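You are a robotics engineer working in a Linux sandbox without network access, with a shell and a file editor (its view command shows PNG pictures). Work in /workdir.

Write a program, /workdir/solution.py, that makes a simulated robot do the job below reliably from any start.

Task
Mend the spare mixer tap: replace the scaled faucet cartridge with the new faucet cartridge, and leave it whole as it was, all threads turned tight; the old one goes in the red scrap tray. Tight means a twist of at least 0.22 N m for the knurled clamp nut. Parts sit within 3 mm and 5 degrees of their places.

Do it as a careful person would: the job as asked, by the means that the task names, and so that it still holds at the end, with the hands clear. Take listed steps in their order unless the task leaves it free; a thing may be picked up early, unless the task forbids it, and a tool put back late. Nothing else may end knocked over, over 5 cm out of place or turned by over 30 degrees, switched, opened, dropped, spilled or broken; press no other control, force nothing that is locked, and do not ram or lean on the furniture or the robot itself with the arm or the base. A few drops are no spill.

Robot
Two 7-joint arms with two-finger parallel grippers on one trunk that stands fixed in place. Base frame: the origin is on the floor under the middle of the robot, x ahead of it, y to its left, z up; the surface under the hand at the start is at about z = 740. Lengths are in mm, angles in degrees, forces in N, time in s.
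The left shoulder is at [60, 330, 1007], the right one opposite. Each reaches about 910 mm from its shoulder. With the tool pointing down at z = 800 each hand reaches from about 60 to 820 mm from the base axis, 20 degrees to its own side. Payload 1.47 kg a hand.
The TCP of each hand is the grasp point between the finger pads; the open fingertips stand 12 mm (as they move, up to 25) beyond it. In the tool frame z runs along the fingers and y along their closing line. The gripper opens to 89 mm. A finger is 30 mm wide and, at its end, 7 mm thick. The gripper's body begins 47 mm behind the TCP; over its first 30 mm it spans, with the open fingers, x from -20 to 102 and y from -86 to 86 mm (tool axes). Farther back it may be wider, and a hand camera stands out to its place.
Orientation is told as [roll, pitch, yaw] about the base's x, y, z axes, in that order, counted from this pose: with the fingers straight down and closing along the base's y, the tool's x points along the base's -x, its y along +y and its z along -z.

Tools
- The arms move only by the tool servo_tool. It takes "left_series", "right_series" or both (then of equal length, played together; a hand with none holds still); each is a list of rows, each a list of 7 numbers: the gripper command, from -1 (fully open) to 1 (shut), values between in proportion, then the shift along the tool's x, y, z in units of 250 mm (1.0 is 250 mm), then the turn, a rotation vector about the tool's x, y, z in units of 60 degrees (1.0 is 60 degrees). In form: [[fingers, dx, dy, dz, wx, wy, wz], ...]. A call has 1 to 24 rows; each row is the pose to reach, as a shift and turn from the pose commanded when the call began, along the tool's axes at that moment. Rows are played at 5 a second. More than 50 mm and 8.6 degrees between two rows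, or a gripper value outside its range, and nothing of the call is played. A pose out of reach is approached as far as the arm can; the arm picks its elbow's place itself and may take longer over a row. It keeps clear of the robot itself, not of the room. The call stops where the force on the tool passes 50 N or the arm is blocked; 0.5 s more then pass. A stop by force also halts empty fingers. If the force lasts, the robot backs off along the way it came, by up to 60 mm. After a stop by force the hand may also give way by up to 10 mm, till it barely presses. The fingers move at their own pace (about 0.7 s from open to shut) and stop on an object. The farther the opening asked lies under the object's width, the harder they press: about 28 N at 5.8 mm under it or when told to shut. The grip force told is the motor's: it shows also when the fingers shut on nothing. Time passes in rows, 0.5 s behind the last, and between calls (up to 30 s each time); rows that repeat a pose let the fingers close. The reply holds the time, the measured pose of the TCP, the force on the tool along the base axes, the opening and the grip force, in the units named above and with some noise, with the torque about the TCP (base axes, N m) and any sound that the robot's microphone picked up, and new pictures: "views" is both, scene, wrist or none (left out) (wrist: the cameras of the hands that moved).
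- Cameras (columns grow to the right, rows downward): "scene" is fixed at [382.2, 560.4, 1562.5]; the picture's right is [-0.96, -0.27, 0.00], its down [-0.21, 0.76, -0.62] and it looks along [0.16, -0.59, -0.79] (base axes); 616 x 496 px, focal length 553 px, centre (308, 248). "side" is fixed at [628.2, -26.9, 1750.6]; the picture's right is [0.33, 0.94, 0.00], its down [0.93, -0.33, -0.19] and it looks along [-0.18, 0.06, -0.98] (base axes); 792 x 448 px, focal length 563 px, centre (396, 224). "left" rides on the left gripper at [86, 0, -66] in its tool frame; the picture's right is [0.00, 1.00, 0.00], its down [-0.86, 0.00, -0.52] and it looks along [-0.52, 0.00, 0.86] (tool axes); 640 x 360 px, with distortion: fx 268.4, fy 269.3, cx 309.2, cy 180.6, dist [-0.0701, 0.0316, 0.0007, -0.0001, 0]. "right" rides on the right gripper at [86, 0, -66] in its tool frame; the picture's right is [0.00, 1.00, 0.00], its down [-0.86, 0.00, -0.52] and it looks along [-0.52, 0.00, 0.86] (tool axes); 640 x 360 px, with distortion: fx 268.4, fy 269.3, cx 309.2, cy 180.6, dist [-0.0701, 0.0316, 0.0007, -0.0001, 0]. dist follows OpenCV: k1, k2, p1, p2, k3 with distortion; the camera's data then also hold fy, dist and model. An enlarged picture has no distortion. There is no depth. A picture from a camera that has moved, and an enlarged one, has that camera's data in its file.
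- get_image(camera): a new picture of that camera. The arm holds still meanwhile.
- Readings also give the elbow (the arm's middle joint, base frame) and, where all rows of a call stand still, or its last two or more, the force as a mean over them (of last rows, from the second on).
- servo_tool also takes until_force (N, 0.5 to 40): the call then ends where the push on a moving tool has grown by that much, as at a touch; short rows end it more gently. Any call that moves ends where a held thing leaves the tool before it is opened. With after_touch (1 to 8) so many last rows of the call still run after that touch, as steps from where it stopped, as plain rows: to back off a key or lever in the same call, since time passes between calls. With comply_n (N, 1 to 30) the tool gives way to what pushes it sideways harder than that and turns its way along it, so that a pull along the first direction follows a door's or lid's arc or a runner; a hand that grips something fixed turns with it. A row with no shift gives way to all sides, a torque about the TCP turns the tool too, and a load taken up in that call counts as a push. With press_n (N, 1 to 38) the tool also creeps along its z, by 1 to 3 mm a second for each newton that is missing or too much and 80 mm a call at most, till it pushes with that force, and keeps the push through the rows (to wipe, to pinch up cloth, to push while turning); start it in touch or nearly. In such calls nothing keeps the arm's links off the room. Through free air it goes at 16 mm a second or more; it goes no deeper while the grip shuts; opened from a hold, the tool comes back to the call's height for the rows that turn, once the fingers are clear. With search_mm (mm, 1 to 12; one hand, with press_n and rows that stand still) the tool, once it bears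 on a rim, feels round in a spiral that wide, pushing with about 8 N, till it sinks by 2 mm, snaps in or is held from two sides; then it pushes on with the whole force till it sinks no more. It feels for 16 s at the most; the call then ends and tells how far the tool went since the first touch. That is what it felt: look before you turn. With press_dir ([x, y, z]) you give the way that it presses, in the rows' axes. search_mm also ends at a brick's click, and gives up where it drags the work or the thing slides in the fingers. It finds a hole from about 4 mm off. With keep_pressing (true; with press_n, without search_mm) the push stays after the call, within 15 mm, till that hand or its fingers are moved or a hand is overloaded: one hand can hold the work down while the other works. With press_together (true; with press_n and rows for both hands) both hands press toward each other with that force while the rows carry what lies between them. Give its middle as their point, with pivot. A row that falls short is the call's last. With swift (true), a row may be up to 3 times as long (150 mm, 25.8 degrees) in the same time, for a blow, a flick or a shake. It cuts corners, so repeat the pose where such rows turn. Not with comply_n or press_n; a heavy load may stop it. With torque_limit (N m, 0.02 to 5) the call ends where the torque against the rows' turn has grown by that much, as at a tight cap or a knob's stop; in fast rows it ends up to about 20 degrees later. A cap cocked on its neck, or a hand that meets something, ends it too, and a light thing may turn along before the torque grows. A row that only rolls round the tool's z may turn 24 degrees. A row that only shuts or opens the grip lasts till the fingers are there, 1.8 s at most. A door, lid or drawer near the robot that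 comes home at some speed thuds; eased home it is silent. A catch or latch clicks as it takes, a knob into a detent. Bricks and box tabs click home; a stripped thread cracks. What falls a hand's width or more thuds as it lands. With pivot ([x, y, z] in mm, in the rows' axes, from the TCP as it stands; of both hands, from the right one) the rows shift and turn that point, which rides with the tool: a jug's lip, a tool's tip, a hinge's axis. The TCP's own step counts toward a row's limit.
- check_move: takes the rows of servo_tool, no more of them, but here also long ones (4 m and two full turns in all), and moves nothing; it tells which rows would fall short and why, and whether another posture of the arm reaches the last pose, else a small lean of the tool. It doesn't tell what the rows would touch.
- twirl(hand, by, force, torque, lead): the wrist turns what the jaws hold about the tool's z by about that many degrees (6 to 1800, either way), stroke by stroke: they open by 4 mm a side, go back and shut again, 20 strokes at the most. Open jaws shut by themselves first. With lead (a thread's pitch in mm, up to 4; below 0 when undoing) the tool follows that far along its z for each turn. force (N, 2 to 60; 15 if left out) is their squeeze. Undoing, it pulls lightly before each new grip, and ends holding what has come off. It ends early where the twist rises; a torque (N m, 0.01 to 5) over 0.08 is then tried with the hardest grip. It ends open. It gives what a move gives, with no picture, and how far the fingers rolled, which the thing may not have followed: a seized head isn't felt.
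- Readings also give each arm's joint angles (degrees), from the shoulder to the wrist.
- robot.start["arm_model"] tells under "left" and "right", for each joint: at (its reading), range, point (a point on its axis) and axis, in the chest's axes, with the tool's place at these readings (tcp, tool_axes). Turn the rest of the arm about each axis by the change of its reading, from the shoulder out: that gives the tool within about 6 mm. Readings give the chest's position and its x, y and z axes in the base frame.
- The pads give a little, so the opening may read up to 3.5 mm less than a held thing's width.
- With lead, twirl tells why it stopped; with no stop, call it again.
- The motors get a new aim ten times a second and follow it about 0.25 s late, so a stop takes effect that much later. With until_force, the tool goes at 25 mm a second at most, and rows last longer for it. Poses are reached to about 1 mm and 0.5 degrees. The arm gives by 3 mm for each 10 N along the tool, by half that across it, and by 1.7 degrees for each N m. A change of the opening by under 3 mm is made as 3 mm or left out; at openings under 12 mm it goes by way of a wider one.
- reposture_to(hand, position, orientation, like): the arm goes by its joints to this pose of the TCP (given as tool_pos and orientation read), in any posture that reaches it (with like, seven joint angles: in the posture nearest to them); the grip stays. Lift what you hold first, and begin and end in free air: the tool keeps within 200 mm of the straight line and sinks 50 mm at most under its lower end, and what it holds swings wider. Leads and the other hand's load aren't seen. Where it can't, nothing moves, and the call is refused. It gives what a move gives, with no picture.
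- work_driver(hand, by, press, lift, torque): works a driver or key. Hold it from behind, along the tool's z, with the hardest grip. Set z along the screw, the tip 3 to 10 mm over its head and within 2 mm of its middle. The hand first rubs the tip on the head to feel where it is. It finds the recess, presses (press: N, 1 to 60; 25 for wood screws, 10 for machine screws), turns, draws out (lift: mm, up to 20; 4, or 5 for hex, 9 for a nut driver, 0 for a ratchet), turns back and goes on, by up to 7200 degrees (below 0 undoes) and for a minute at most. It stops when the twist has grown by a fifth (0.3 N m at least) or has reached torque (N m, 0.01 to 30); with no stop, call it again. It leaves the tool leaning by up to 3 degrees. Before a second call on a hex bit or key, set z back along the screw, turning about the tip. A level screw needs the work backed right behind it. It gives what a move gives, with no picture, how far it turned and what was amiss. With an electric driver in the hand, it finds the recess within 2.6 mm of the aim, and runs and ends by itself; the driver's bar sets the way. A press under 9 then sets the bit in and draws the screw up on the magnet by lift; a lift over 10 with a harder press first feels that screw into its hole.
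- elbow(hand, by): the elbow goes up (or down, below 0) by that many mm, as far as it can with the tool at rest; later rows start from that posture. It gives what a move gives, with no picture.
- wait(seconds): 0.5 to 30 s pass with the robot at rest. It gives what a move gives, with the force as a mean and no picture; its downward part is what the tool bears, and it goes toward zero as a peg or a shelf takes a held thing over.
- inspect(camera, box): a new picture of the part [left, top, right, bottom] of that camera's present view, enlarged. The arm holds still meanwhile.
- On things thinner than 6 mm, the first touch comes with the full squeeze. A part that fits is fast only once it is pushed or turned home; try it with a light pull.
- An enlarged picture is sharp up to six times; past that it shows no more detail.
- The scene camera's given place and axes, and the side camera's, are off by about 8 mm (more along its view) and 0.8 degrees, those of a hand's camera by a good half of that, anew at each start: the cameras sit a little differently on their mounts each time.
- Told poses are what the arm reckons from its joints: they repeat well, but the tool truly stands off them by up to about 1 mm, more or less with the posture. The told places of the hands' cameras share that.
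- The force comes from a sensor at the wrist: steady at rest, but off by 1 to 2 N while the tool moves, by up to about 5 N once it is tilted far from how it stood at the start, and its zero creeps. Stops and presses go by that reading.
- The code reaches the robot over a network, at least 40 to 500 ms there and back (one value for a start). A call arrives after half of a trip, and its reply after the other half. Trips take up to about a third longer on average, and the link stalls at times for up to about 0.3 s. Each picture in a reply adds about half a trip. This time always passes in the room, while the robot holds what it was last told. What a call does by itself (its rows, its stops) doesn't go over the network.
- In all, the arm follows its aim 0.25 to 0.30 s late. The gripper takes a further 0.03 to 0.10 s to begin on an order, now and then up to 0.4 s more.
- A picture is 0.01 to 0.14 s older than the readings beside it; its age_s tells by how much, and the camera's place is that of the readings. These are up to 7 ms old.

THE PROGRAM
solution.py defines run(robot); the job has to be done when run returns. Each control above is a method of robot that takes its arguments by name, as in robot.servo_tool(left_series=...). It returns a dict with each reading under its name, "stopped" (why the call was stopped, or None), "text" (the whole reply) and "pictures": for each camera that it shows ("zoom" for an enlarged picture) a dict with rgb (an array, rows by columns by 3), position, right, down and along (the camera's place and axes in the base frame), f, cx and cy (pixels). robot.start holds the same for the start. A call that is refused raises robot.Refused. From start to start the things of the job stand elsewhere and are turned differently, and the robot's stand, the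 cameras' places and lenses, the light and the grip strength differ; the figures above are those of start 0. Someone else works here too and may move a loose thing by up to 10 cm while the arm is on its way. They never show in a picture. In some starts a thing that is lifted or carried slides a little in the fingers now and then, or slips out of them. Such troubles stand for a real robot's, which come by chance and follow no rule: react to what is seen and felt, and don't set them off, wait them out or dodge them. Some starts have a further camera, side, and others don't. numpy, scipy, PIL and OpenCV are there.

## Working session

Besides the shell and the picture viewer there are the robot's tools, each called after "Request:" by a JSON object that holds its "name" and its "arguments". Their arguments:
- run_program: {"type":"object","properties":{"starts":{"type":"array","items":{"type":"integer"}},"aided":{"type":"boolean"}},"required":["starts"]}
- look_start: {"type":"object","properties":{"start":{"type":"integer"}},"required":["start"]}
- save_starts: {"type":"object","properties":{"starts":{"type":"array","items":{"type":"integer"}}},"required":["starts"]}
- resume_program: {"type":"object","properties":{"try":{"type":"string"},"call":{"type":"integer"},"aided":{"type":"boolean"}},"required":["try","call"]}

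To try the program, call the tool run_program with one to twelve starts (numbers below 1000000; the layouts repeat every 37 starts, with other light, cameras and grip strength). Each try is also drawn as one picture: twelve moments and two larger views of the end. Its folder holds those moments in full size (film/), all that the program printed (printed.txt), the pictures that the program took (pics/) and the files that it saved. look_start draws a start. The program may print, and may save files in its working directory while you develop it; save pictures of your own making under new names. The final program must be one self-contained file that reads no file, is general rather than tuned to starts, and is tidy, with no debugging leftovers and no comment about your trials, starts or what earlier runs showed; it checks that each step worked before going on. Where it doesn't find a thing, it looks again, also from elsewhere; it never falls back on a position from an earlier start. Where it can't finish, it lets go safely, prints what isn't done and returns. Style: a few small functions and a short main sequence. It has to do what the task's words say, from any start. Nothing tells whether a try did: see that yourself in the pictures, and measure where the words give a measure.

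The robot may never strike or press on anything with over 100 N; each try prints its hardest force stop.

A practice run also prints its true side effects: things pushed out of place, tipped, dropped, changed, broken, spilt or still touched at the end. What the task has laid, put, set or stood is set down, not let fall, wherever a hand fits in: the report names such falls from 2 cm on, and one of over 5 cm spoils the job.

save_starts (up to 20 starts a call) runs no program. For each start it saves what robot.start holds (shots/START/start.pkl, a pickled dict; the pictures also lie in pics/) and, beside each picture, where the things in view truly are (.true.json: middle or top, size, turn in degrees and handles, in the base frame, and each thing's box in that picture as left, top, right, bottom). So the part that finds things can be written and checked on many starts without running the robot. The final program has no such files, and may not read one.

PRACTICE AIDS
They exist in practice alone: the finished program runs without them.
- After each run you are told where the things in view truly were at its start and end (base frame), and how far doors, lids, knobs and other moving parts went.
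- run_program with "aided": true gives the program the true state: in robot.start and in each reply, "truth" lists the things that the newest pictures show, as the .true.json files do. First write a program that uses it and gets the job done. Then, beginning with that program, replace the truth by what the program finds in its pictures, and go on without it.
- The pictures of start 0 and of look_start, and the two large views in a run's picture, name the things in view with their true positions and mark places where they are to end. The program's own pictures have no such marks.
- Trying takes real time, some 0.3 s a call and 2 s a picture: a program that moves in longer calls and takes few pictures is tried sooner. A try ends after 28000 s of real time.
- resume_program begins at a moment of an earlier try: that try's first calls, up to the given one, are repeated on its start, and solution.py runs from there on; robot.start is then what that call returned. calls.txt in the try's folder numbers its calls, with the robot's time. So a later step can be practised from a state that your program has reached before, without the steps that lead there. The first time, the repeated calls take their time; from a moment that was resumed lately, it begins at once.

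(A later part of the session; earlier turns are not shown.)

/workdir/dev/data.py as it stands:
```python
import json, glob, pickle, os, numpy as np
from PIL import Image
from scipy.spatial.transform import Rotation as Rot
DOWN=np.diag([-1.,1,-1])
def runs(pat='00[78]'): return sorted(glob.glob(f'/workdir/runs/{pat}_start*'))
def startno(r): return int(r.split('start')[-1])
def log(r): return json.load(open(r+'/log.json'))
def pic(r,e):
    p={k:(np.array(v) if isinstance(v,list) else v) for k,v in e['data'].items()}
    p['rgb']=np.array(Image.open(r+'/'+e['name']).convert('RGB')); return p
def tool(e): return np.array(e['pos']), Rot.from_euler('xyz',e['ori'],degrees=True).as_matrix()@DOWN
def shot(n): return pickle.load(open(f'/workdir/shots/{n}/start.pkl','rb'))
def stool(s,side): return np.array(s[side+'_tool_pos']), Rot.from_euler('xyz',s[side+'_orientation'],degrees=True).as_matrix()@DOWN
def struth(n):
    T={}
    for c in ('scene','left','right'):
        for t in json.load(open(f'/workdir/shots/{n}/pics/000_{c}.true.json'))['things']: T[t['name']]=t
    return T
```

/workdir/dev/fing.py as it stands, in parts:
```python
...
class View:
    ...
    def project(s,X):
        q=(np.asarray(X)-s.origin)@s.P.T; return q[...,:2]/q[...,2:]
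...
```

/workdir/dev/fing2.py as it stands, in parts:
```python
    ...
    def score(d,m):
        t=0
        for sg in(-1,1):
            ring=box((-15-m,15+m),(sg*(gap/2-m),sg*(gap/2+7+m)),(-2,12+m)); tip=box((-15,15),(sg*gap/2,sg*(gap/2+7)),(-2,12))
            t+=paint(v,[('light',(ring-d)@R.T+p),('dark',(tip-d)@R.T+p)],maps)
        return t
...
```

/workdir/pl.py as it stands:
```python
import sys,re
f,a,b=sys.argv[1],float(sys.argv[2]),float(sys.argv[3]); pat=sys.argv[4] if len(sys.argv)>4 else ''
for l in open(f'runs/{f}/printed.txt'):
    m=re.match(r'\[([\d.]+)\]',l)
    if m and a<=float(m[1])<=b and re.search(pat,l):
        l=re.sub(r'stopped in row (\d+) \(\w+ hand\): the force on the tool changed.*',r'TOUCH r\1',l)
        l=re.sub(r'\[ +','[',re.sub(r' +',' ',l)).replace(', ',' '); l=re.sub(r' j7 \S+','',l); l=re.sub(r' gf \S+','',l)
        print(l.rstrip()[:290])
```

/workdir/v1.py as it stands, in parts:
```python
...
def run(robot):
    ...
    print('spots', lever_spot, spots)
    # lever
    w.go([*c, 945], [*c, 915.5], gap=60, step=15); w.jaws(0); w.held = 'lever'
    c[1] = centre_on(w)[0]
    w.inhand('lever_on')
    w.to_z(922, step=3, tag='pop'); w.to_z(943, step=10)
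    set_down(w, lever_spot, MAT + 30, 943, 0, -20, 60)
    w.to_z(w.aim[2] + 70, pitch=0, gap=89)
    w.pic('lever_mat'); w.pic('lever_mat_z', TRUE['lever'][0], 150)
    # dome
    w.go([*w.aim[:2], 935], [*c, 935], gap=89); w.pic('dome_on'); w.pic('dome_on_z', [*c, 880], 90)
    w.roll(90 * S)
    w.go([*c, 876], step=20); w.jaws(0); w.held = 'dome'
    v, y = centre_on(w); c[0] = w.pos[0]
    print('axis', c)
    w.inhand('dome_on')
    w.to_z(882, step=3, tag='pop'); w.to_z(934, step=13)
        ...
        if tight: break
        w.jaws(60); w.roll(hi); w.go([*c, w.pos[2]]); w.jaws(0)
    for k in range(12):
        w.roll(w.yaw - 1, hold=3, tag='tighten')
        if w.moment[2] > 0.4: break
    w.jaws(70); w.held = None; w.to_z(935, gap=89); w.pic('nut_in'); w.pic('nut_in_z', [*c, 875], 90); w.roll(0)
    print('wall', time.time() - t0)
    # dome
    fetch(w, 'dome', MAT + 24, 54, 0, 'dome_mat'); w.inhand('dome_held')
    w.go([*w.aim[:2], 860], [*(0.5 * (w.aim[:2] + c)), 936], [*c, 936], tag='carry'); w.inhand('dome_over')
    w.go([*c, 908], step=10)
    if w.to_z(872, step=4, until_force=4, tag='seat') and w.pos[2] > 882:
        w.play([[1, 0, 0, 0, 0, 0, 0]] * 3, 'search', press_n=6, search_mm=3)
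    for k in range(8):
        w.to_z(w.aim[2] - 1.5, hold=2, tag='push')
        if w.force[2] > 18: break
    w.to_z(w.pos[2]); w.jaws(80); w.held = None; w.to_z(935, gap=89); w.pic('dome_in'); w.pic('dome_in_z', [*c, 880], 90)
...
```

View /workdir/tmp/m.png

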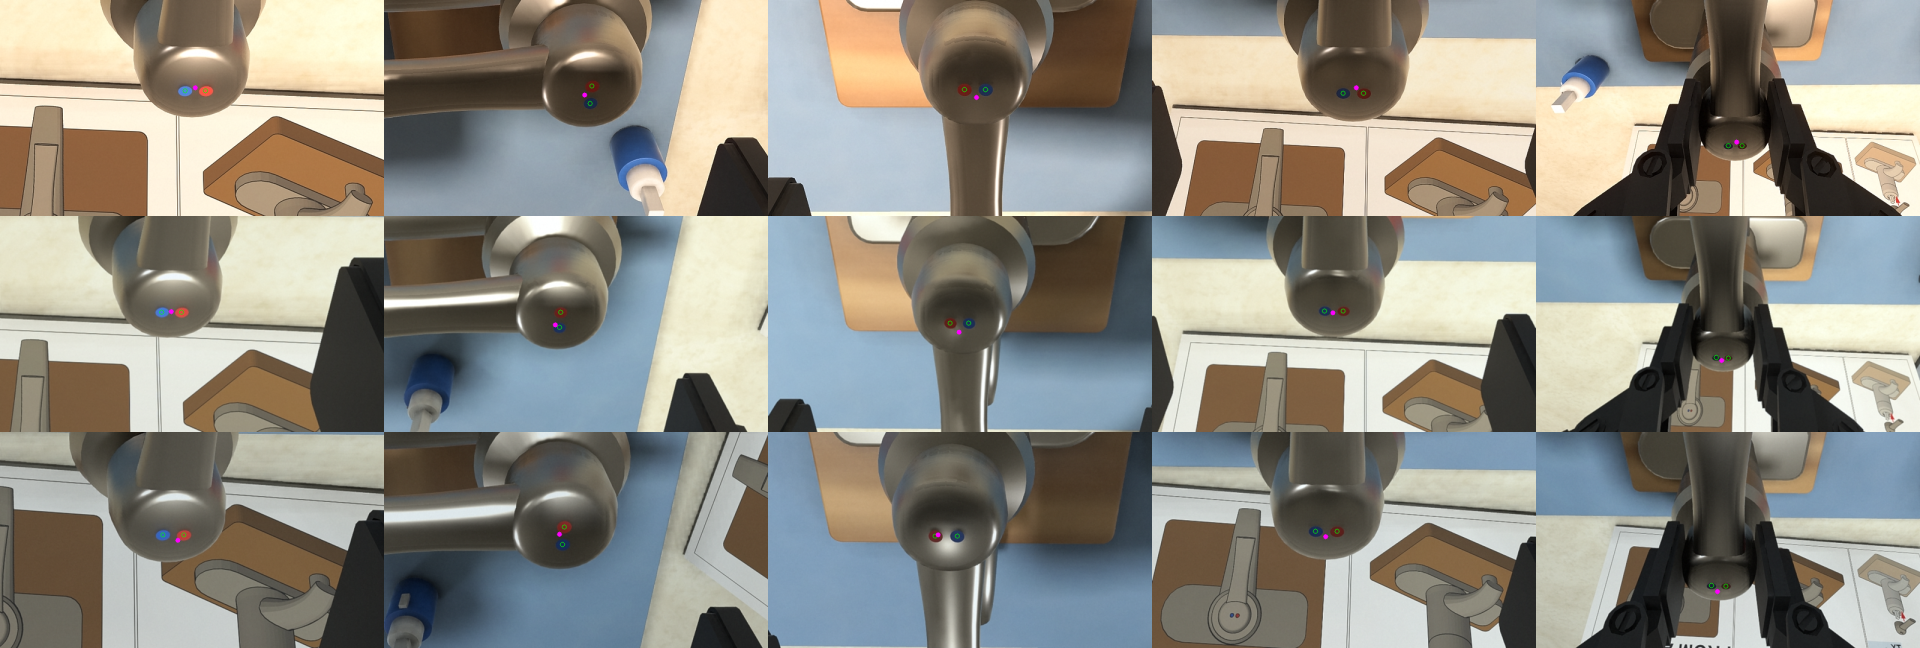

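```bash
cd /workdir/dev
cat > t3.py <<'E'
from fing2 import *
import matplotlib; 
E
python3 -c "import matplotlib" 2>&1; cat > t3.py <<'E'
from fing2 import *
cal=pickle.load(open('cal.pkl','rb')); tiles=[]
sel=[('008_start1','cal'),('008_start1','nut_mat'),('008_start1','dome_mat'),('008_start1','old_on'),('008_start18','cal'),('008_start18','nut_mat'),('008_start18','lever_mat'),('008_start18','new_mat'),
('008_start7','old_mat'),('008_start6','dome_mat'),('008_start10','nut_mat'),('008_start4','dome_mat')]
for r,tag in sel:
    r='/workdir/runs/'+r; e=[e for e in log(r) if e['tag']==tag][0]
    v=View(pic(r,e)); f=np.log(cv2.GaussianBlur(v.rgb.astype(np.float32),(0,0),1)+6)
    warm=f[...,0]-f[...,2]; red=f[...,0]-f[...,1]
    t=np.array(e['truth']['tap'][0]); g=np.array([[t[0]+35+x,t[1]+y,748] for x in range(-210,90,10) for y in range(-380,380,10)])
    u=v.project(g); ok=(u>0).all(1)&(u<[639,230]).all(1); u=u[ok].astype(int)
    w0,r0=np.median(warm[u[:,1],u[:,0]]),np.median(red[u[:,1],u[:,0]])
    a=cv2.applyColorMap(np.clip((warm-w0+.6)/2.4*255,0,255).astype(np.uint8),cv2.COLORMAP_TURBO)[...,::-1]
    print(r[-8:],tag,round(w0,2),round(r0,2))
    tiles.append(cv2.resize(a,(480,270),interpolation=cv2.INTER_AREA))
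bar=cv2.applyColorMap(np.tile(np.linspace(0,255,1920).astype(np.uint8),(24,1)),cv2.COLORMAP_TURBO)[...,::-1].copy()
for x in np.arange(-.6,1.8,.2): cv2.putText(bar,f'|{x:.1f}',(int((x+.6)/2.4*1920),18),0,.6,(255,255,255),2)
Image.fromarray(np.vstack([np.hstack(tiles[i:i+4]) for i in(0,4,8)]+[bar])).save('/workdir/tmp/m.png')
E
python3 t3.py; grep -c search ../runs/008_*/printed.txt | tr '\n' ' '
```

```text
Traceback (most recent call last):
  File "<string>", line 1, in <module>
    import matplotlib
ModuleNotFoundError: No module named 'matplotlib'
8_start1 cal -0.1 -0.07
8_start1 nut_mat -0.1 -0.08
8_start1 dome_mat -0.1 -0.08
8_start1 old_on -0.08 -0.06
_start18 cal -0.12 -0.07
_start18 nut_mat -0.13 -0.07
_start18 lever_mat -0.13 -0.07
_start18 new_mat -0.12 -0.06
8_start7 old_mat -0.18 -0.14
8_start6 dome_mat -0.17 -0.13
_start10 nut_mat -0.2 -0.13
8_start4 dome_mat -0.29 -0.18
../runs/008_start1/printed.txt:2 ../runs/008_start10/printed.txt:1 ../runs/008_start11/printed.txt:2 ../runs/008_start12/printed.txt:1 ../runs/008_start14/printed.txt:0 ../runs/008_start18/printed.txt:1 ../runs/008_start2/printed.txt:1 ../runs/008_start4/printed.txt:0 ../runs/008_start6/printed.txt:0 ../runs/008_start7/printed.txt:0 ../runs/008_start8/printed.txt:0 ../runs/008_start9/printed.txt:1 
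```

View /workdir/tmp/m.png

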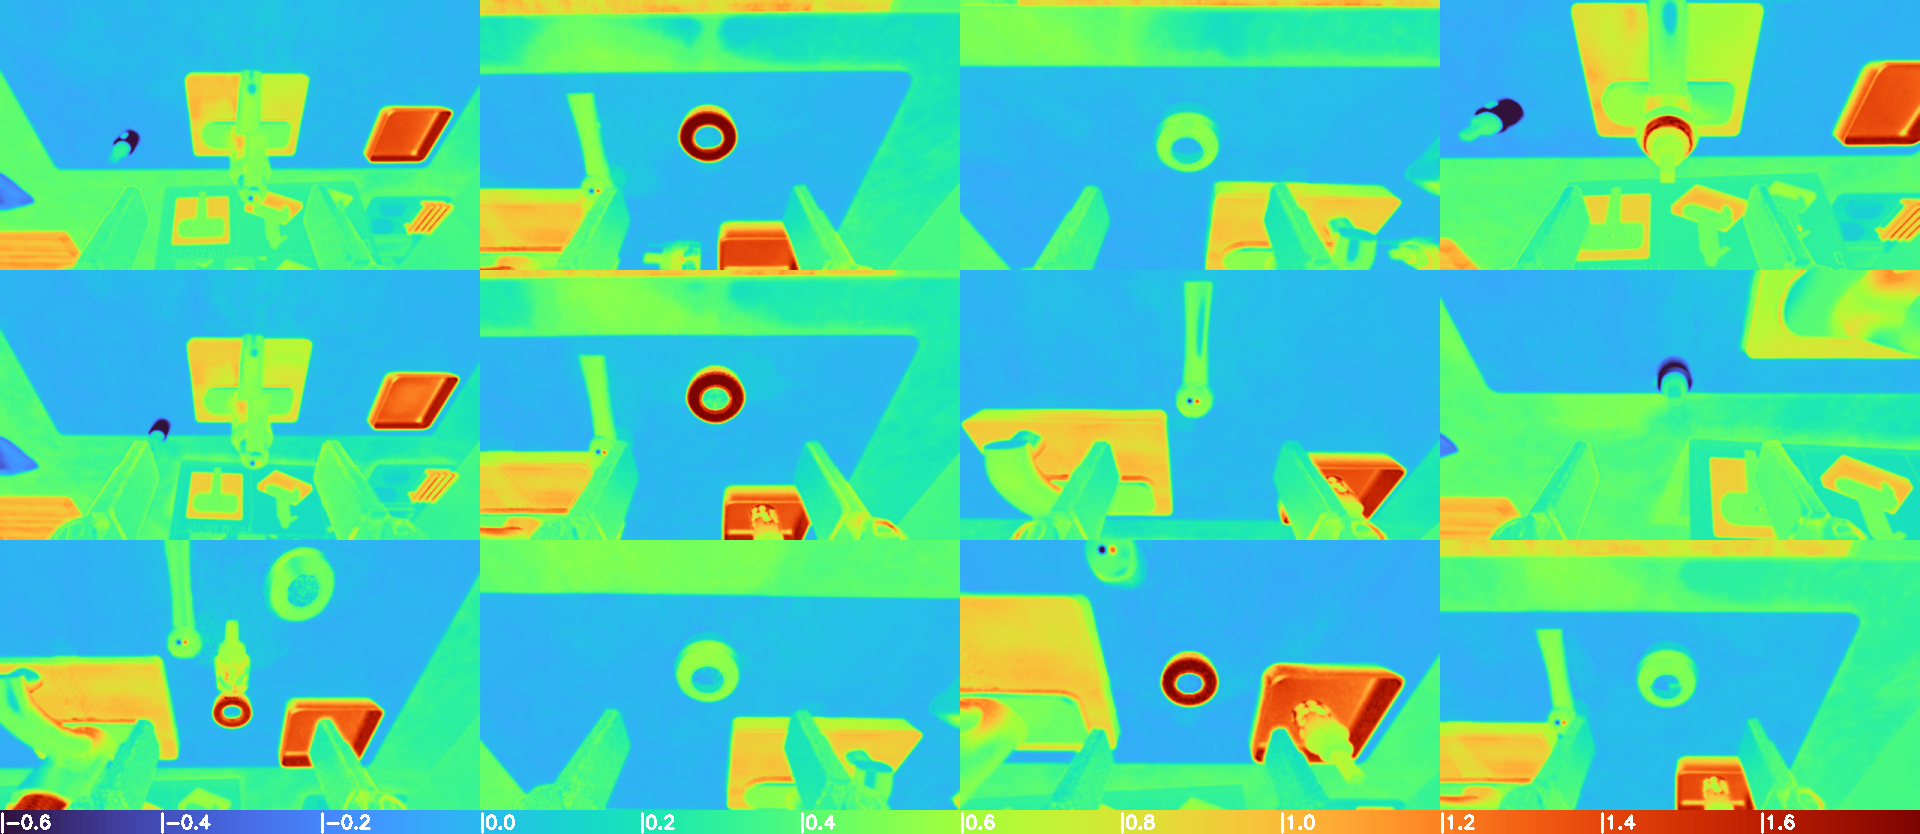

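```bash
cd /workdir
for s in 1 4 6 9 10 11 12 18; do echo "== $s"; python3 pl.py 008_start$s 150 900 "search|feel|snap|seat|insert" | sed -e 's/ M\[[^]]*\]//' -e 's/\] \[[^]]*\] F/] F/' | cut -c1-215; done; python3 - <<'E'
import json,numpy as np
for n in range(20):
    T={}
    for c in ('scene','left','right'):
        for t in json.load(open(f'shots/{n}/pics/000_{c}.true.json'))['things']: T[t['name']]=t
    d=np.array(T['faucet dome']['centre'])
    for k,t in T.items():
        if 'leaf' in k or 'sheet' in k or 'card' in k: print(n,k,np.array(t['centre'])-[*d[:2],0],t['size'],t['yaw'],t['tilt'],end=' | ')
print(list(T))
E
```

```text
== 1
[166.5] seat r [558.9 -169.9 883.8] F[-0.3 -0.2 1. ] gap 47.2 | nut [0.9 -0.1 15.8] yaw 30 tilt 0 TOUCH r9
[363.2] seat r [556.9 -170.1 894.2] F[-0.9 -0.6 0.8] gap 54.0 | dome [-0.1 0.1 7.2] yaw -90 tilt 0 TOUCH r6
[367.3] search r [556.3 -171.3 877.3] F[-0.8 -0.8 1.3] gap 54.0 | dome [-0.7 0.3 7.3] yaw -90 tilt 0 the right tool went since the first touch: [-0.3 -1.3 -17.0] stopped in row 3 (right hand): it sank and bears agai
[373.6] press r [556.4 -171.5 875.7] F[-7.9 -6.8 24.6] gap 54.0 | dome [-0.5 0.5 6.7] yaw -90 tilt 0 heard: snap
[379.8] feel r [557.6 -169.4 909.7] F[-0.6 -0.4 1.5] gap 28.4 TOUCH r5
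== 4
[170.0] insert r [658.1 -69.2 908.6] F[-1. 0. 3.8] gap 10.1 | new [0.9 -0.9 40.6] yaw 180 tilt 0
[194.2] seat r [658.5 -69.8 884.1] F[0.6 -0.4 0.7] gap 47.2 | nut [0.5 -0.3 16.1] yaw 30 tilt 0 TOUCH r9
[263.5] seat r [658.4 -70. 877.8] F[-0.4 0.1 0.4] gap 53.9 | dome [0.4 0. 7.8] yaw -90 tilt 0 TOUCH r10
[269.5] press r [659.3 -69.5 873.1] F[-8.1 -6.2 24.3] gap 53.9 | dome [1.3 -0.5 4.1] yaw -90 tilt 0 heard: snap
[275.8] feel r [658.4 -69.1 909.9] F[-0.4 -0.5 0.9] gap 28.0 TOUCH r5
[295.9] seat r [657.7 -68.8 917.1] F[-0.5 -3.5 0.9] gap 34.6 | lever [32.7 -0.3 10. ] yaw -90 tilt 1 TOUCH r9
[301.9] press r [659.3 -69.1 908.4] F[-2.4 -6.5 18.3] gap 34.3 | lever [34.3 -0. 1.9] yaw -90 tilt 0 heard: snap
[309.1] feel r [659.2 -69.8 941.1] F[-0.1 -0.8 0.8] gap 2.8 TOUCH r6
== 6
[228.9] insert l [658. 29.6 908.2] F[-0.6 -0.1 0.5] gap 9.9 | new [-0.3 -1.9 40.2] yaw 180 tilt 0 TOUCH r11
[264.9] seat l [658.1 29.4 884.7] F[-0.4 0.2 0.2] gap 47.5 | nut [0.6 0.2 16.7] yaw 89 tilt 0 TOUCH r9
[380.5] seat l [658.5 29.7 877.5] F[-0.1 -0.2 0.8] gap 54.0 | dome [0.5 0.3 7.5] yaw -90 tilt 0 TOUCH r10
[387.9] press l [659.5 30.1 872.5] F[-7.5 3.5 22.5] gap 54.0 | dome [1.5 -0.1 3.5] yaw -90 tilt 0 heard: snap
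[396.5] feel l [658.7 29.7 909.5] F[-1.1 0.1 0.6] gap 27.7 TOUCH r5
[428.4] seat l [658.7 29.9 916.6] F[-1.3 -0.6 0.3] gap 35.0 | lever [33.7 0.1 9.6] yaw -90 tilt 0 TOUCH r9
[435.7] press l [660.3 29.6 908. ] F[-5.8 3.1 21.6] gap 34.6 | lever [35.3 0.3 1.4] yaw -90 tilt 0 heard: snap
[445.3] feel l [659. 29.6 940.6] F[-0.7 0. 0.8] gap 4.2 TOUCH r5
== 9
[183.0] insert r [607.7 -170.2 909.2] F[-0.1 -0.3 0.9] gap 10.0 | new [-1.3 -1.3 41.2] yaw -180 tilt 0 TOUCH r11
[209.1] seat r [608.3 -170.2 883.9] F[-0.1 1.9 0.7] gap 47.2 | nut [0.4 0.2 15.9] yaw 30 tilt 0 TOUCH r9
[325.9] seat r [608.2 -170.1 878. ] F[-0.3 0.2 0.1] gap 54.0 | dome [0.2 0.1 8. ] yaw -90 tilt 0 TOUCH r10
[332.4] press r [609.6 -170.1 872.5] F[-2.5 -3.7 23.4] gap 54.0 | dome [1.6 0.1 3.5] yaw -90 tilt 0 heard: snap
[339.5] feel r [608.9 -170. 908.7] F[-0.3 0.2 0.6] gap 28.0 TOUCH r5
[364.3] seat r [607.9 -169.3 925.9] F[-0.7 -0.6 -0.7] gap 34.8 | lever [32.9 -0.5 10. ] yaw -89 tilt 1 TOUCH r6
[374.7] search r [607.8 -169.3 916.4] F[-0.4 -0.5 0.4] gap 34.8 | lever [32.9 -0.2 9.2] yaw -89 tilt 1 the right tool went since the first touch: [-0.1 0.0 0.0] stopped in row 3 (right hand): it sank and bears again
[381.3] press r [609.2 -169.5 907.5] F[-3. -5. 19.6] gap 34.4 | lever [34.2 -0. 0.9] yaw -89 tilt 0 heard: snap
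[388.7] feel r [608.5 -168.7 939.9] F[-0.3 -0.5 0.8] gap 2.8 TOUCH r5
== 10
[195.9] seat l [658.1 29.9 884.3] F[0.2 0.2 0.4] gap 47.5 | nut [0.1 -0. 16.3] yaw 90 tilt 0 TOUCH r9
[276.5] seat l [658.2 29.9 893.5] F[-0.3 -0.1 -0.2] gap 54.0 | dome [-0.8 0.1 7.5] yaw -90 tilt 0 TOUCH r6
[284.2] search l [656.1 30. 877.2] F[1.4 -0.5 0.5] gap 54.0 | dome [-0.8 0. 7.2] yaw -90 tilt 1 the left tool went since the first touch: [-1.3 0.3 0.3] stopped in row 3 (left hand): it sank and bears again or is he
[290.4] press l [657.8 29.9 872.9] F[-8.6 6.3 23.9] gap 54.0 | dome [-0.1 0.1 3.9] yaw -90 tilt 0 heard: snap
[297.1] feel l [658.3 30.1 909.2] F[-0.2 -0.2 0.7] gap 28.1 TOUCH r6
[320.1] seat l [658.1 29.8 917. ] F[0.4 -0.4 0.6] gap 35.0 | lever [33.1 0.2 10. ] yaw -90 tilt 1 TOUCH r9
[326.3] press l [660. 29.7 908. ] F[-3.2 2.9 19.6] gap 34.6 | lever [35. 0.3 1.5] yaw -90 tilt 0 heard: snap
[333.2] feel l [659.8 29.8 940.7] F[-0.8 0.6 3.4] gap 2.3
== 11
[186.2] insert r [609. -170. 908.7] F[1.9 0.2 0.7] gap 10.0 | new [-0.1 -1.1 40.7] yaw 90 tilt 0 TOUCH r11
[212.0] seat r [607.9 -170. 884.1] F[0.3 -0.2 0.7] gap 47.5 | nut [-0.1 -0. 16.1] yaw 29 tilt 0 TOUCH r9
[403.9] seat r [608.4 -170.9 894.7] F[-0.3 -0.6 0.4] gap 54.0 | dome [0.4 0.9 7.7] yaw -90 tilt 1 TOUCH r6
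[407.6] search r [607. -171.8 877.8] F[0.4 0. 0.8] gap 54.0 | dome [0. 0.8 7.8] yaw -90 tilt 0 the right tool went since the first touch: [-1.1 -1.3 -16.9] stopped in row 3 (right hand): it sank and bears again or i
[414.2] press r [608.1 -171.9 873.2] F[-5.5 -5.3 24.2] gap 54.0 | dome [1.2 0.9 4.2] yaw -90 tilt 0 heard: snap
[421.9] feel r [607.3 -170.7 909.5] F[0. -0.3 0.7] gap 28.5 TOUCH r5
[447.4] seat r [607. -171.1 926.5] F[-1.1 -2.3 -1.1] gap 34.8 | lever [34.1 0.4 10.4] yaw -89 tilt 1 TOUCH r6
[451.1] search r [606.8 -171.6 917.2] F[0.2 -0.5 1.3] gap 34.8 | lever [33.9 -0.1 9.8] yaw -89 tilt 1 the right tool went since the first touch: [-0.8 -1.3 -9.8] stopped in row 3 (right hand): it sank and bears agai
[457.8] press r [608.2 -171.7 908.5] F[-3.6 -4.3 18.9] gap 34.5 | lever [35.3 -0.1 1.8] yaw -89 tilt 0 heard: snap
[465.1] feel r [607.7 -168.8 940.3] F[0.7 -0.8 3.1] gap 2.8
== 12
[155.7] insert r [558.5 -169.7 909. ] F[-0.1 -0.2 0.8] gap 10.0 | new [0.5 0.2 41. ] yaw 91 tilt 0 TOUCH r11
[183.4] seat r [558.5 -169.9 884.4] F[0.6 -0.3 0.3] gap 47.4 | nut [0.5 -0.2 16.4] yaw 30 tilt 0 TOUCH r9
[277.2] seat r [558.7 -169.8 877.6] F[0.2 -0.3 1.3] gap 54.0 | dome [0.7 -0.2 7.6] yaw -90 tilt 0 TOUCH r10
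[283.9] press r [558.7 -169.7 875.9] F[-6.7 -6.4 22.6] gap 54.0 | dome [0.7 -0.3 6.9] yaw -90 tilt 0 heard: snap
[291.5] feel r [558.4 -170.5 909.4] F[0.7 -0.2 1.2] gap 28.1 TOUCH r6
[317.9] seat r [557.7 -169.5 927.2] F[-1.8 0. 0.6] gap 34.8 | lever [32.7 -0.6 10.2] yaw -90 tilt 1 TOUCH r5
[321.1] search r [557.2 -170.1 917.5] F[0. -0.1 1.1] gap 34.8 | lever [33.3 0. 10.3] yaw -90 tilt 1 the right tool went since the first touch: [-0.5 -0.8 -9.6] stopped in row 3 (right hand): it sank and bears again 
[327.8] press r [558.2 -169.5 911.1] F[-1.6 -3.5 20. ] gap 34.4 | lever [34.3 -0.6 4.5] yaw -89 tilt 0 heard: snap
[335.4] feel r [557.9 -169.8 940.5] F[0.2 -0.1 0.6] gap 3.3 TOUCH r5
== 18
[193.3] insert r [658.5 -170.2 909.8] F[0.4 0.5 0.2] gap 9.9 | new [-1.3 -0.7 41.8] yaw 180 tilt 0 TOUCH r11
[219.5] seat r [658.4 -169.5 884.4] F[0.1 0. 0.4] gap 47.1 | nut [0.4 -0.5 16.4] yaw 30 tilt 0 TOUCH r9
[335.9] seat r [657. -168.5 909.4] F[-0.1 0.5 -0.1] gap 54.3 | dome [1. 0.5 19.4] yaw -89 tilt 4 TOUCH r2
[341.8] search r [657.9 -170.4 890.6] F[0.2 0.9 1.3] gap 54.3 | dome [1.2 -0.6 19.6] yaw -89 tilt 4 the right tool went since the first touch: [0.8 -2.2 -18.7] stopped in row 3 (right hand): it sank and bears again 
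[348.4] press r [660.2 -170. 879.5] F[-2. -1. 18.] gap 54.0 | dome [2.4 -0.1 10.4] yaw -90 tilt 0 heard: snap
[355.7] feel r [658. -170.2 908.3] F[-0.1 0.9 0.6] gap 27.7 TOUCH r5
['new faucet cartridge', 'faucet dome', 'spare faucet lever', 'scrap']
```

```bash
cd /workdir/dev
cat > vis.py <<'E'
import itertools
from collections import namedtuple

import cv2
import numpy as np
from scipy.spatial.transform import Rotation

MAT = 748.0


# ---------------------------------------------------------------- shapes

def turn(yaw, pitch=0.0, roll=0.0):
    return Rotation.from_euler('ZYX', [yaw, pitch, roll], degrees=True).as_matrix()


def box(x, y, z):
    return np.array(list(itertools.product(x, y, z)), float)


def rings(*levels):
    """Points of circles about the z axis, each given as (radius, height)."""
    angles = np.radians(np.arange(0, 360, 15))
    return np.array([(r * np.cos(a), r * np.sin(a), z) for r, z in levels for a in angles])


def slab(x, y, z, radius):
    """A box with rounded upright edges."""
    corners = box((x[0] + radius, x[1] - radius), (y[0] + radius, y[1] - radius), z)
    return (corners[:, None] + rings((radius, 0))[::2]).reshape(-1, 3)


def cartridge(body, top):
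    return [(body, rings((17.5, 0), (17.5, 36))), (top, rings((11.5, 36), (11.5, 50))), (top, box((-5, 5), (-5, 5), (50, 72)))]


def handle(*sections):
    """Points of the lever's handle from sections (distance, half width, bottom, top)."""
    return np.vstack([box([x], (-w, w), (low, high)) for x, w, low, high in sections])


# Convex pieces with their colours. z runs up a thing's axis; x runs along the spout, the handle or the key lug.
SHAPES = {
    'mat': [('mat', slab((-160, 160), (-390, 390), [0], 12))],
    'tap': [('wood', slab((-50, 100), (-95, 95), (0, 20), 10)), ('metal', slab((-27, 27), (-77, 77), [26], 22)),
            ('any', rings((29, 26), (29, 140), (19, 168))), ('any', box((0, 122), (-18, 18), (60, 115))),
            ('any', box((0, 88), (-14, 14), (155, 173)))],
    'tray': [('red', slab((-55, 55), (-55, 55), (2, 25), 12))],
    'lever': [('side', rings((17.5, 0), (17.5, 19))), ('metal', handle((12, 11.5, 12, 22), (55, 10, 19, 26))),
              ('metal', handle((55, 10, 19, 26), (85, 11.5, 25, 31))), ('metal', rings((17, 20), (12, 26)))],
    'dome': [('side', rings((27, 0), (27, 24))), ('metal', rings((27, 24), (20.5, 33))), ('hole', rings((14, 33)))],
    'nut': [('side', rings((23.2, 0), (23.2, 16))), ('brass', rings((23.2, 16))), ('hole', rings((12.3, 16)))],
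    'old': cartridge('khaki', 'khaki'),
    'new': cartridge('blue', 'white'),
}
# Each colour as a band of log(red / blue), counted from the mat's value. Shadows leave this ratio as it is.
BANDS = {'mat': (-0.15, 0.15), 'metal': (0.2, 0.68), 'wood': (0.45, 1.35), 'brass': (1.15, 9), 'blue': (-9, -0.25),
         'white': (0.12, 0.6), 'khaki': (0.25, 1.3), 'hole': (-9, 0.22), 'side': (0.15, 1.2)}


class Pose(namedtuple('Pose', 'at yaw pitch roll', defaults=(0.0, 0.0, 0.0))):
    @property
    def axes(self):
        return turn(self.yaw, self.pitch, self.roll)

    def place(self, points):
        return np.asarray(points) @ self.axes.T + self.at


class View:
    def __init__(self, picture, shift=0.0, tint=(0.0, 0.0)):
        lens = np.array([[picture['f'], 0, picture['cx']], [0, picture.get('fy', picture['f']), picture['cy']], [0, 0, 1]])
        self.rgb = cv2.undistort(picture['rgb'], lens, np.array(picture['dist'])) if 'dist' in picture else picture['rgb']
        self.origin = np.array(picture['position']) + shift
        self.matrix = lens @ np.array([picture['right'], picture['down'], picture['along']])
        logs = np.log(cv2.GaussianBlur(self.rgb.astype(np.float32), (0, 0), 0.8) + 6)
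        self.warm = logs[..., 0] - logs[..., 2] - tint[0]
        self.red = logs[..., 0] - logs[..., 1] - tint[1]
        redness = np.clip((self.red - 0.8) / 0.1, -1, 1)
        self.maps = {name: np.minimum(np.clip(np.minimum(self.warm - low, high - self.warm) / 0.08, -1, 1), -redness)
                     for name, (low, high) in BANDS.items()}
        self.maps.update(red=redness, any=np.zeros_like(redness), side=np.clip(self.maps['side'], 0, 0.5))
        self.seen = np.ones_like(redness)

    def project(self, points):
        q = (np.asarray(points) - self.origin) @ self.matrix.T
        return q[..., :2] / np.maximum(q[..., 2:], 5)

    def scale(self, point):
        return np.linalg.norm(self.project(point + np.array([0, .7, 0])) - self.project(point - np.array([.7, 0, 0])))

    def mask(self, points, corner=(0, 0), size=None, margin=0):
        mask = np.zeros(self.warm.shape if size is None else size, np.uint8)
        outline = cv2.convexHull(np.round((self.project(points) - corner) * 16).astype(np.int32))
        cv2.fillConvexPoly(mask, outline, 1, shift=4)
        if margin:
            cv2.polylines(mask, [outline], True, 1, 2 * margin, shift=4)
        return mask > 0

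    def match(self, pieces, rim=3.0):
        """How well coloured pieces and a rim of other colour round them agree with the picture, from -1 to 1."""
        points = np.vstack([p for _, p in pieces])
        pixels, margin = self.project(points), max(2, round(rim * self.scale(points.mean(0))))
        low = np.maximum(pixels.min(0) - margin, 0).astype(int)
        high = np.minimum(pixels.max(0) + margin + 2, self.warm.shape[::-1]).astype(int)
        if (high - low).min() < 4:
            return -1.0
        window = np.s_[low[1]:high[1], low[0]:high[0]]
        agreement = np.full(self.seen[window].shape, np.nan, np.float32)
        for sign, grow in ((-1, margin), (1, 0)):
            for colour, piece in pieces:
                np.copyto(agreement, sign * self.maps[colour][window], where=self.mask(piece, low, agreement.shape, grow))
        inside = np.prod(high - low) / np.prod(np.ptp(pixels, axis=0) + 2 * margin + 2)
        return float(np.nansum(agreement * self.seen[window]) / max(1, np.isfinite(agreement).sum()) * min(1, inside))


def climb(score, start, steps, rounds):
    """Pattern search for the highest score."""
    best, steps = np.array(start, float), np.array(steps, float)
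    top = score(best)
    ways = [sign * way for way in np.eye(len(best)) if way @ steps for sign in (1, -1)]
    for _ in range(rounds):
        gained = True
        while gained:
            gained = False
            for way in ways:
                value = score(best + way * steps)
                if value > top:
                    best, top, gained = best + way * steps, value, True
        steps /= 2
    return best, top
E
cat > t4.py <<'E'
from vis import *
from data import *
import time
cal=pickle.load(open('cal.pkl','rb'))
def tint_of(pic):
    v=View(pic); g=np.array([[x,y,MAT] for x in range(330,820,10) for y in range(-600,450,10)])
    u=v.project(g); u=u[(u>0).all(1)&(u<[639,359]).all(1)].astype(int); w=v.warm[u[:,1],u[:,0]]; r=v.red[u[:,1],u[:,0]]
    k=np.abs(w-np.percentile(w,20))<0.1
    return np.median(w[k]),np.median(r[k])
TINT={(n,s):tint_of(shot(n)['pictures'][s]) for n in range(20) for s in('left','right')}
def view(r,e):
    p,R=tool(e); k=startno(r),e['side']; return View(pic(r,e),R@cal[k],TINT[k])
H=dict(lever=31,dome=33,nut=16,old=72,new=72)
def true_pose(name,t):
    c,yaw,tilt=t; c=np.array(c,float)
    if name=='tap': return Pose(np.array([*(c[:2]+35*np.array([-np.sin(np.radians(yaw)),np.cos(np.radians(yaw))])),MAT]),yaw-90)
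    if name=='tray': return Pose(np.array([*c[:2],MAT]),yaw)
    if name=='lever':
        p=Pose(0,yaw-90,tilt); return p._replace(at=c-p.axes@[33.7,0,15.5])
    p=Pose(0,yaw+90,tilt); return p._replace(at=c-p.axes@[0,0,H[name]/2])
def overlay(v,pieces,size=320,warm=False):
    pts=v.project(np.vstack([p for _,p in pieces])); c=(pts.min(0)+pts.max(0))/2; h=np.ptp(pts,axis=0).max()*.62; k=size/2/h
    A=np.array([[k,0,size/2-k*c[0]],[0,k,size/2-k*c[1]]])
    src=cv2.applyColorMap(np.clip((v.warm+.6)/2.4*255,0,255).astype(np.uint8),cv2.COLORMAP_TURBO)[...,::-1] if warm else (255*(v.rgb/255.)**.6).astype(np.uint8)
    im=cv2.warpAffine(np.ascontiguousarray(src),A,(size,size),flags=cv2.INTER_LINEAR)
    for _,p in pieces:
        cv2.polylines(im,[cv2.convexHull(np.round((v.project(p)*k+A[:,2])*16).astype(np.int32))],True,(255,0,255),1,cv2.LINE_AA,4)
    return im
def sheet(tiles,cols,out='/workdir/tmp/m.png'):
    tiles=tiles+[tiles[0]*0]*(-len(tiles)%cols)
    Image.fromarray(np.vstack([np.hstack(tiles[i:i+cols]) for i in range(0,len(tiles),cols)])).save(out)
def placed(name,pose): return [(c,pose.place(p)) for c,p in SHAPES[name]]
def fit(v,name,pose,step=2,rounds=5):
    f=lambda q: pose._replace(at=np.array([q[0],q[1],pose.at[2]]),yaw=q[2])
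    q,s=climb(lambda q:v.match(placed(name,f(q))),[*pose.at[:2],pose.yaw],[step,step,0 if name in('dome','nut') else step*2],rounds)
    return f(q),s
if __name__=='__main__':
    tiles=[]
    for r in ('008_start2','008_start6'):
        r='/workdir/runs/'+r
        for name,tag in(('tap','cal'),('tray','cal'),('lever','lever_mat_z'),('dome','dome_mat_z'),('nut','nut_mat_z'),('new','new_mat_z')):
            e=[e for e in log(r) if e['tag']==tag][0]; v=view(r,e); t=true_pose(name,e['truth'][name]); t0=time.time()
            p,s=fit(v,name,t); print(name,np.round(p.at-t.at,1),round(p.yaw-t.yaw,1),round(s,2),round(time.time()-t0,2))
            tiles+=[overlay(v,placed(name,p)),overlay(v,placed(name,p),warm=True)]
    sheet(tiles,6)
E
python3 t4.py
```

```text
tap [ 3.2 -1.4  0. ] 0.0 0.47 0.05
tray [2.  0.8 0. ] -3.8 0.7 0.01
lever [ 1.4 -1.   0. ] 0.0 0.71 0.03
dome [-0.2 -0.5  0. ] 0.0 0.6 0.02
nut [-1.5 -1.1  0. ] 0.0 0.63 0.03
new [-1.9 -0.2  0. ] 7.5 0.81 0.03
tap [0.9 2.1 0. ] -0.5 0.46 0.06
tray [ 2.  -2.1  0. ] 0.0 0.73 0.02
lever [1.  1.2 0. ] 0.0 0.73 0.04
dome [0.  0.5 0. ] 0.0 0.64 0.02
nut [-0.8  0.2  0. ] 0.0 0.67 0.02
new [-0.5  0.8  0. ] -4.5 0.7 0.03
```

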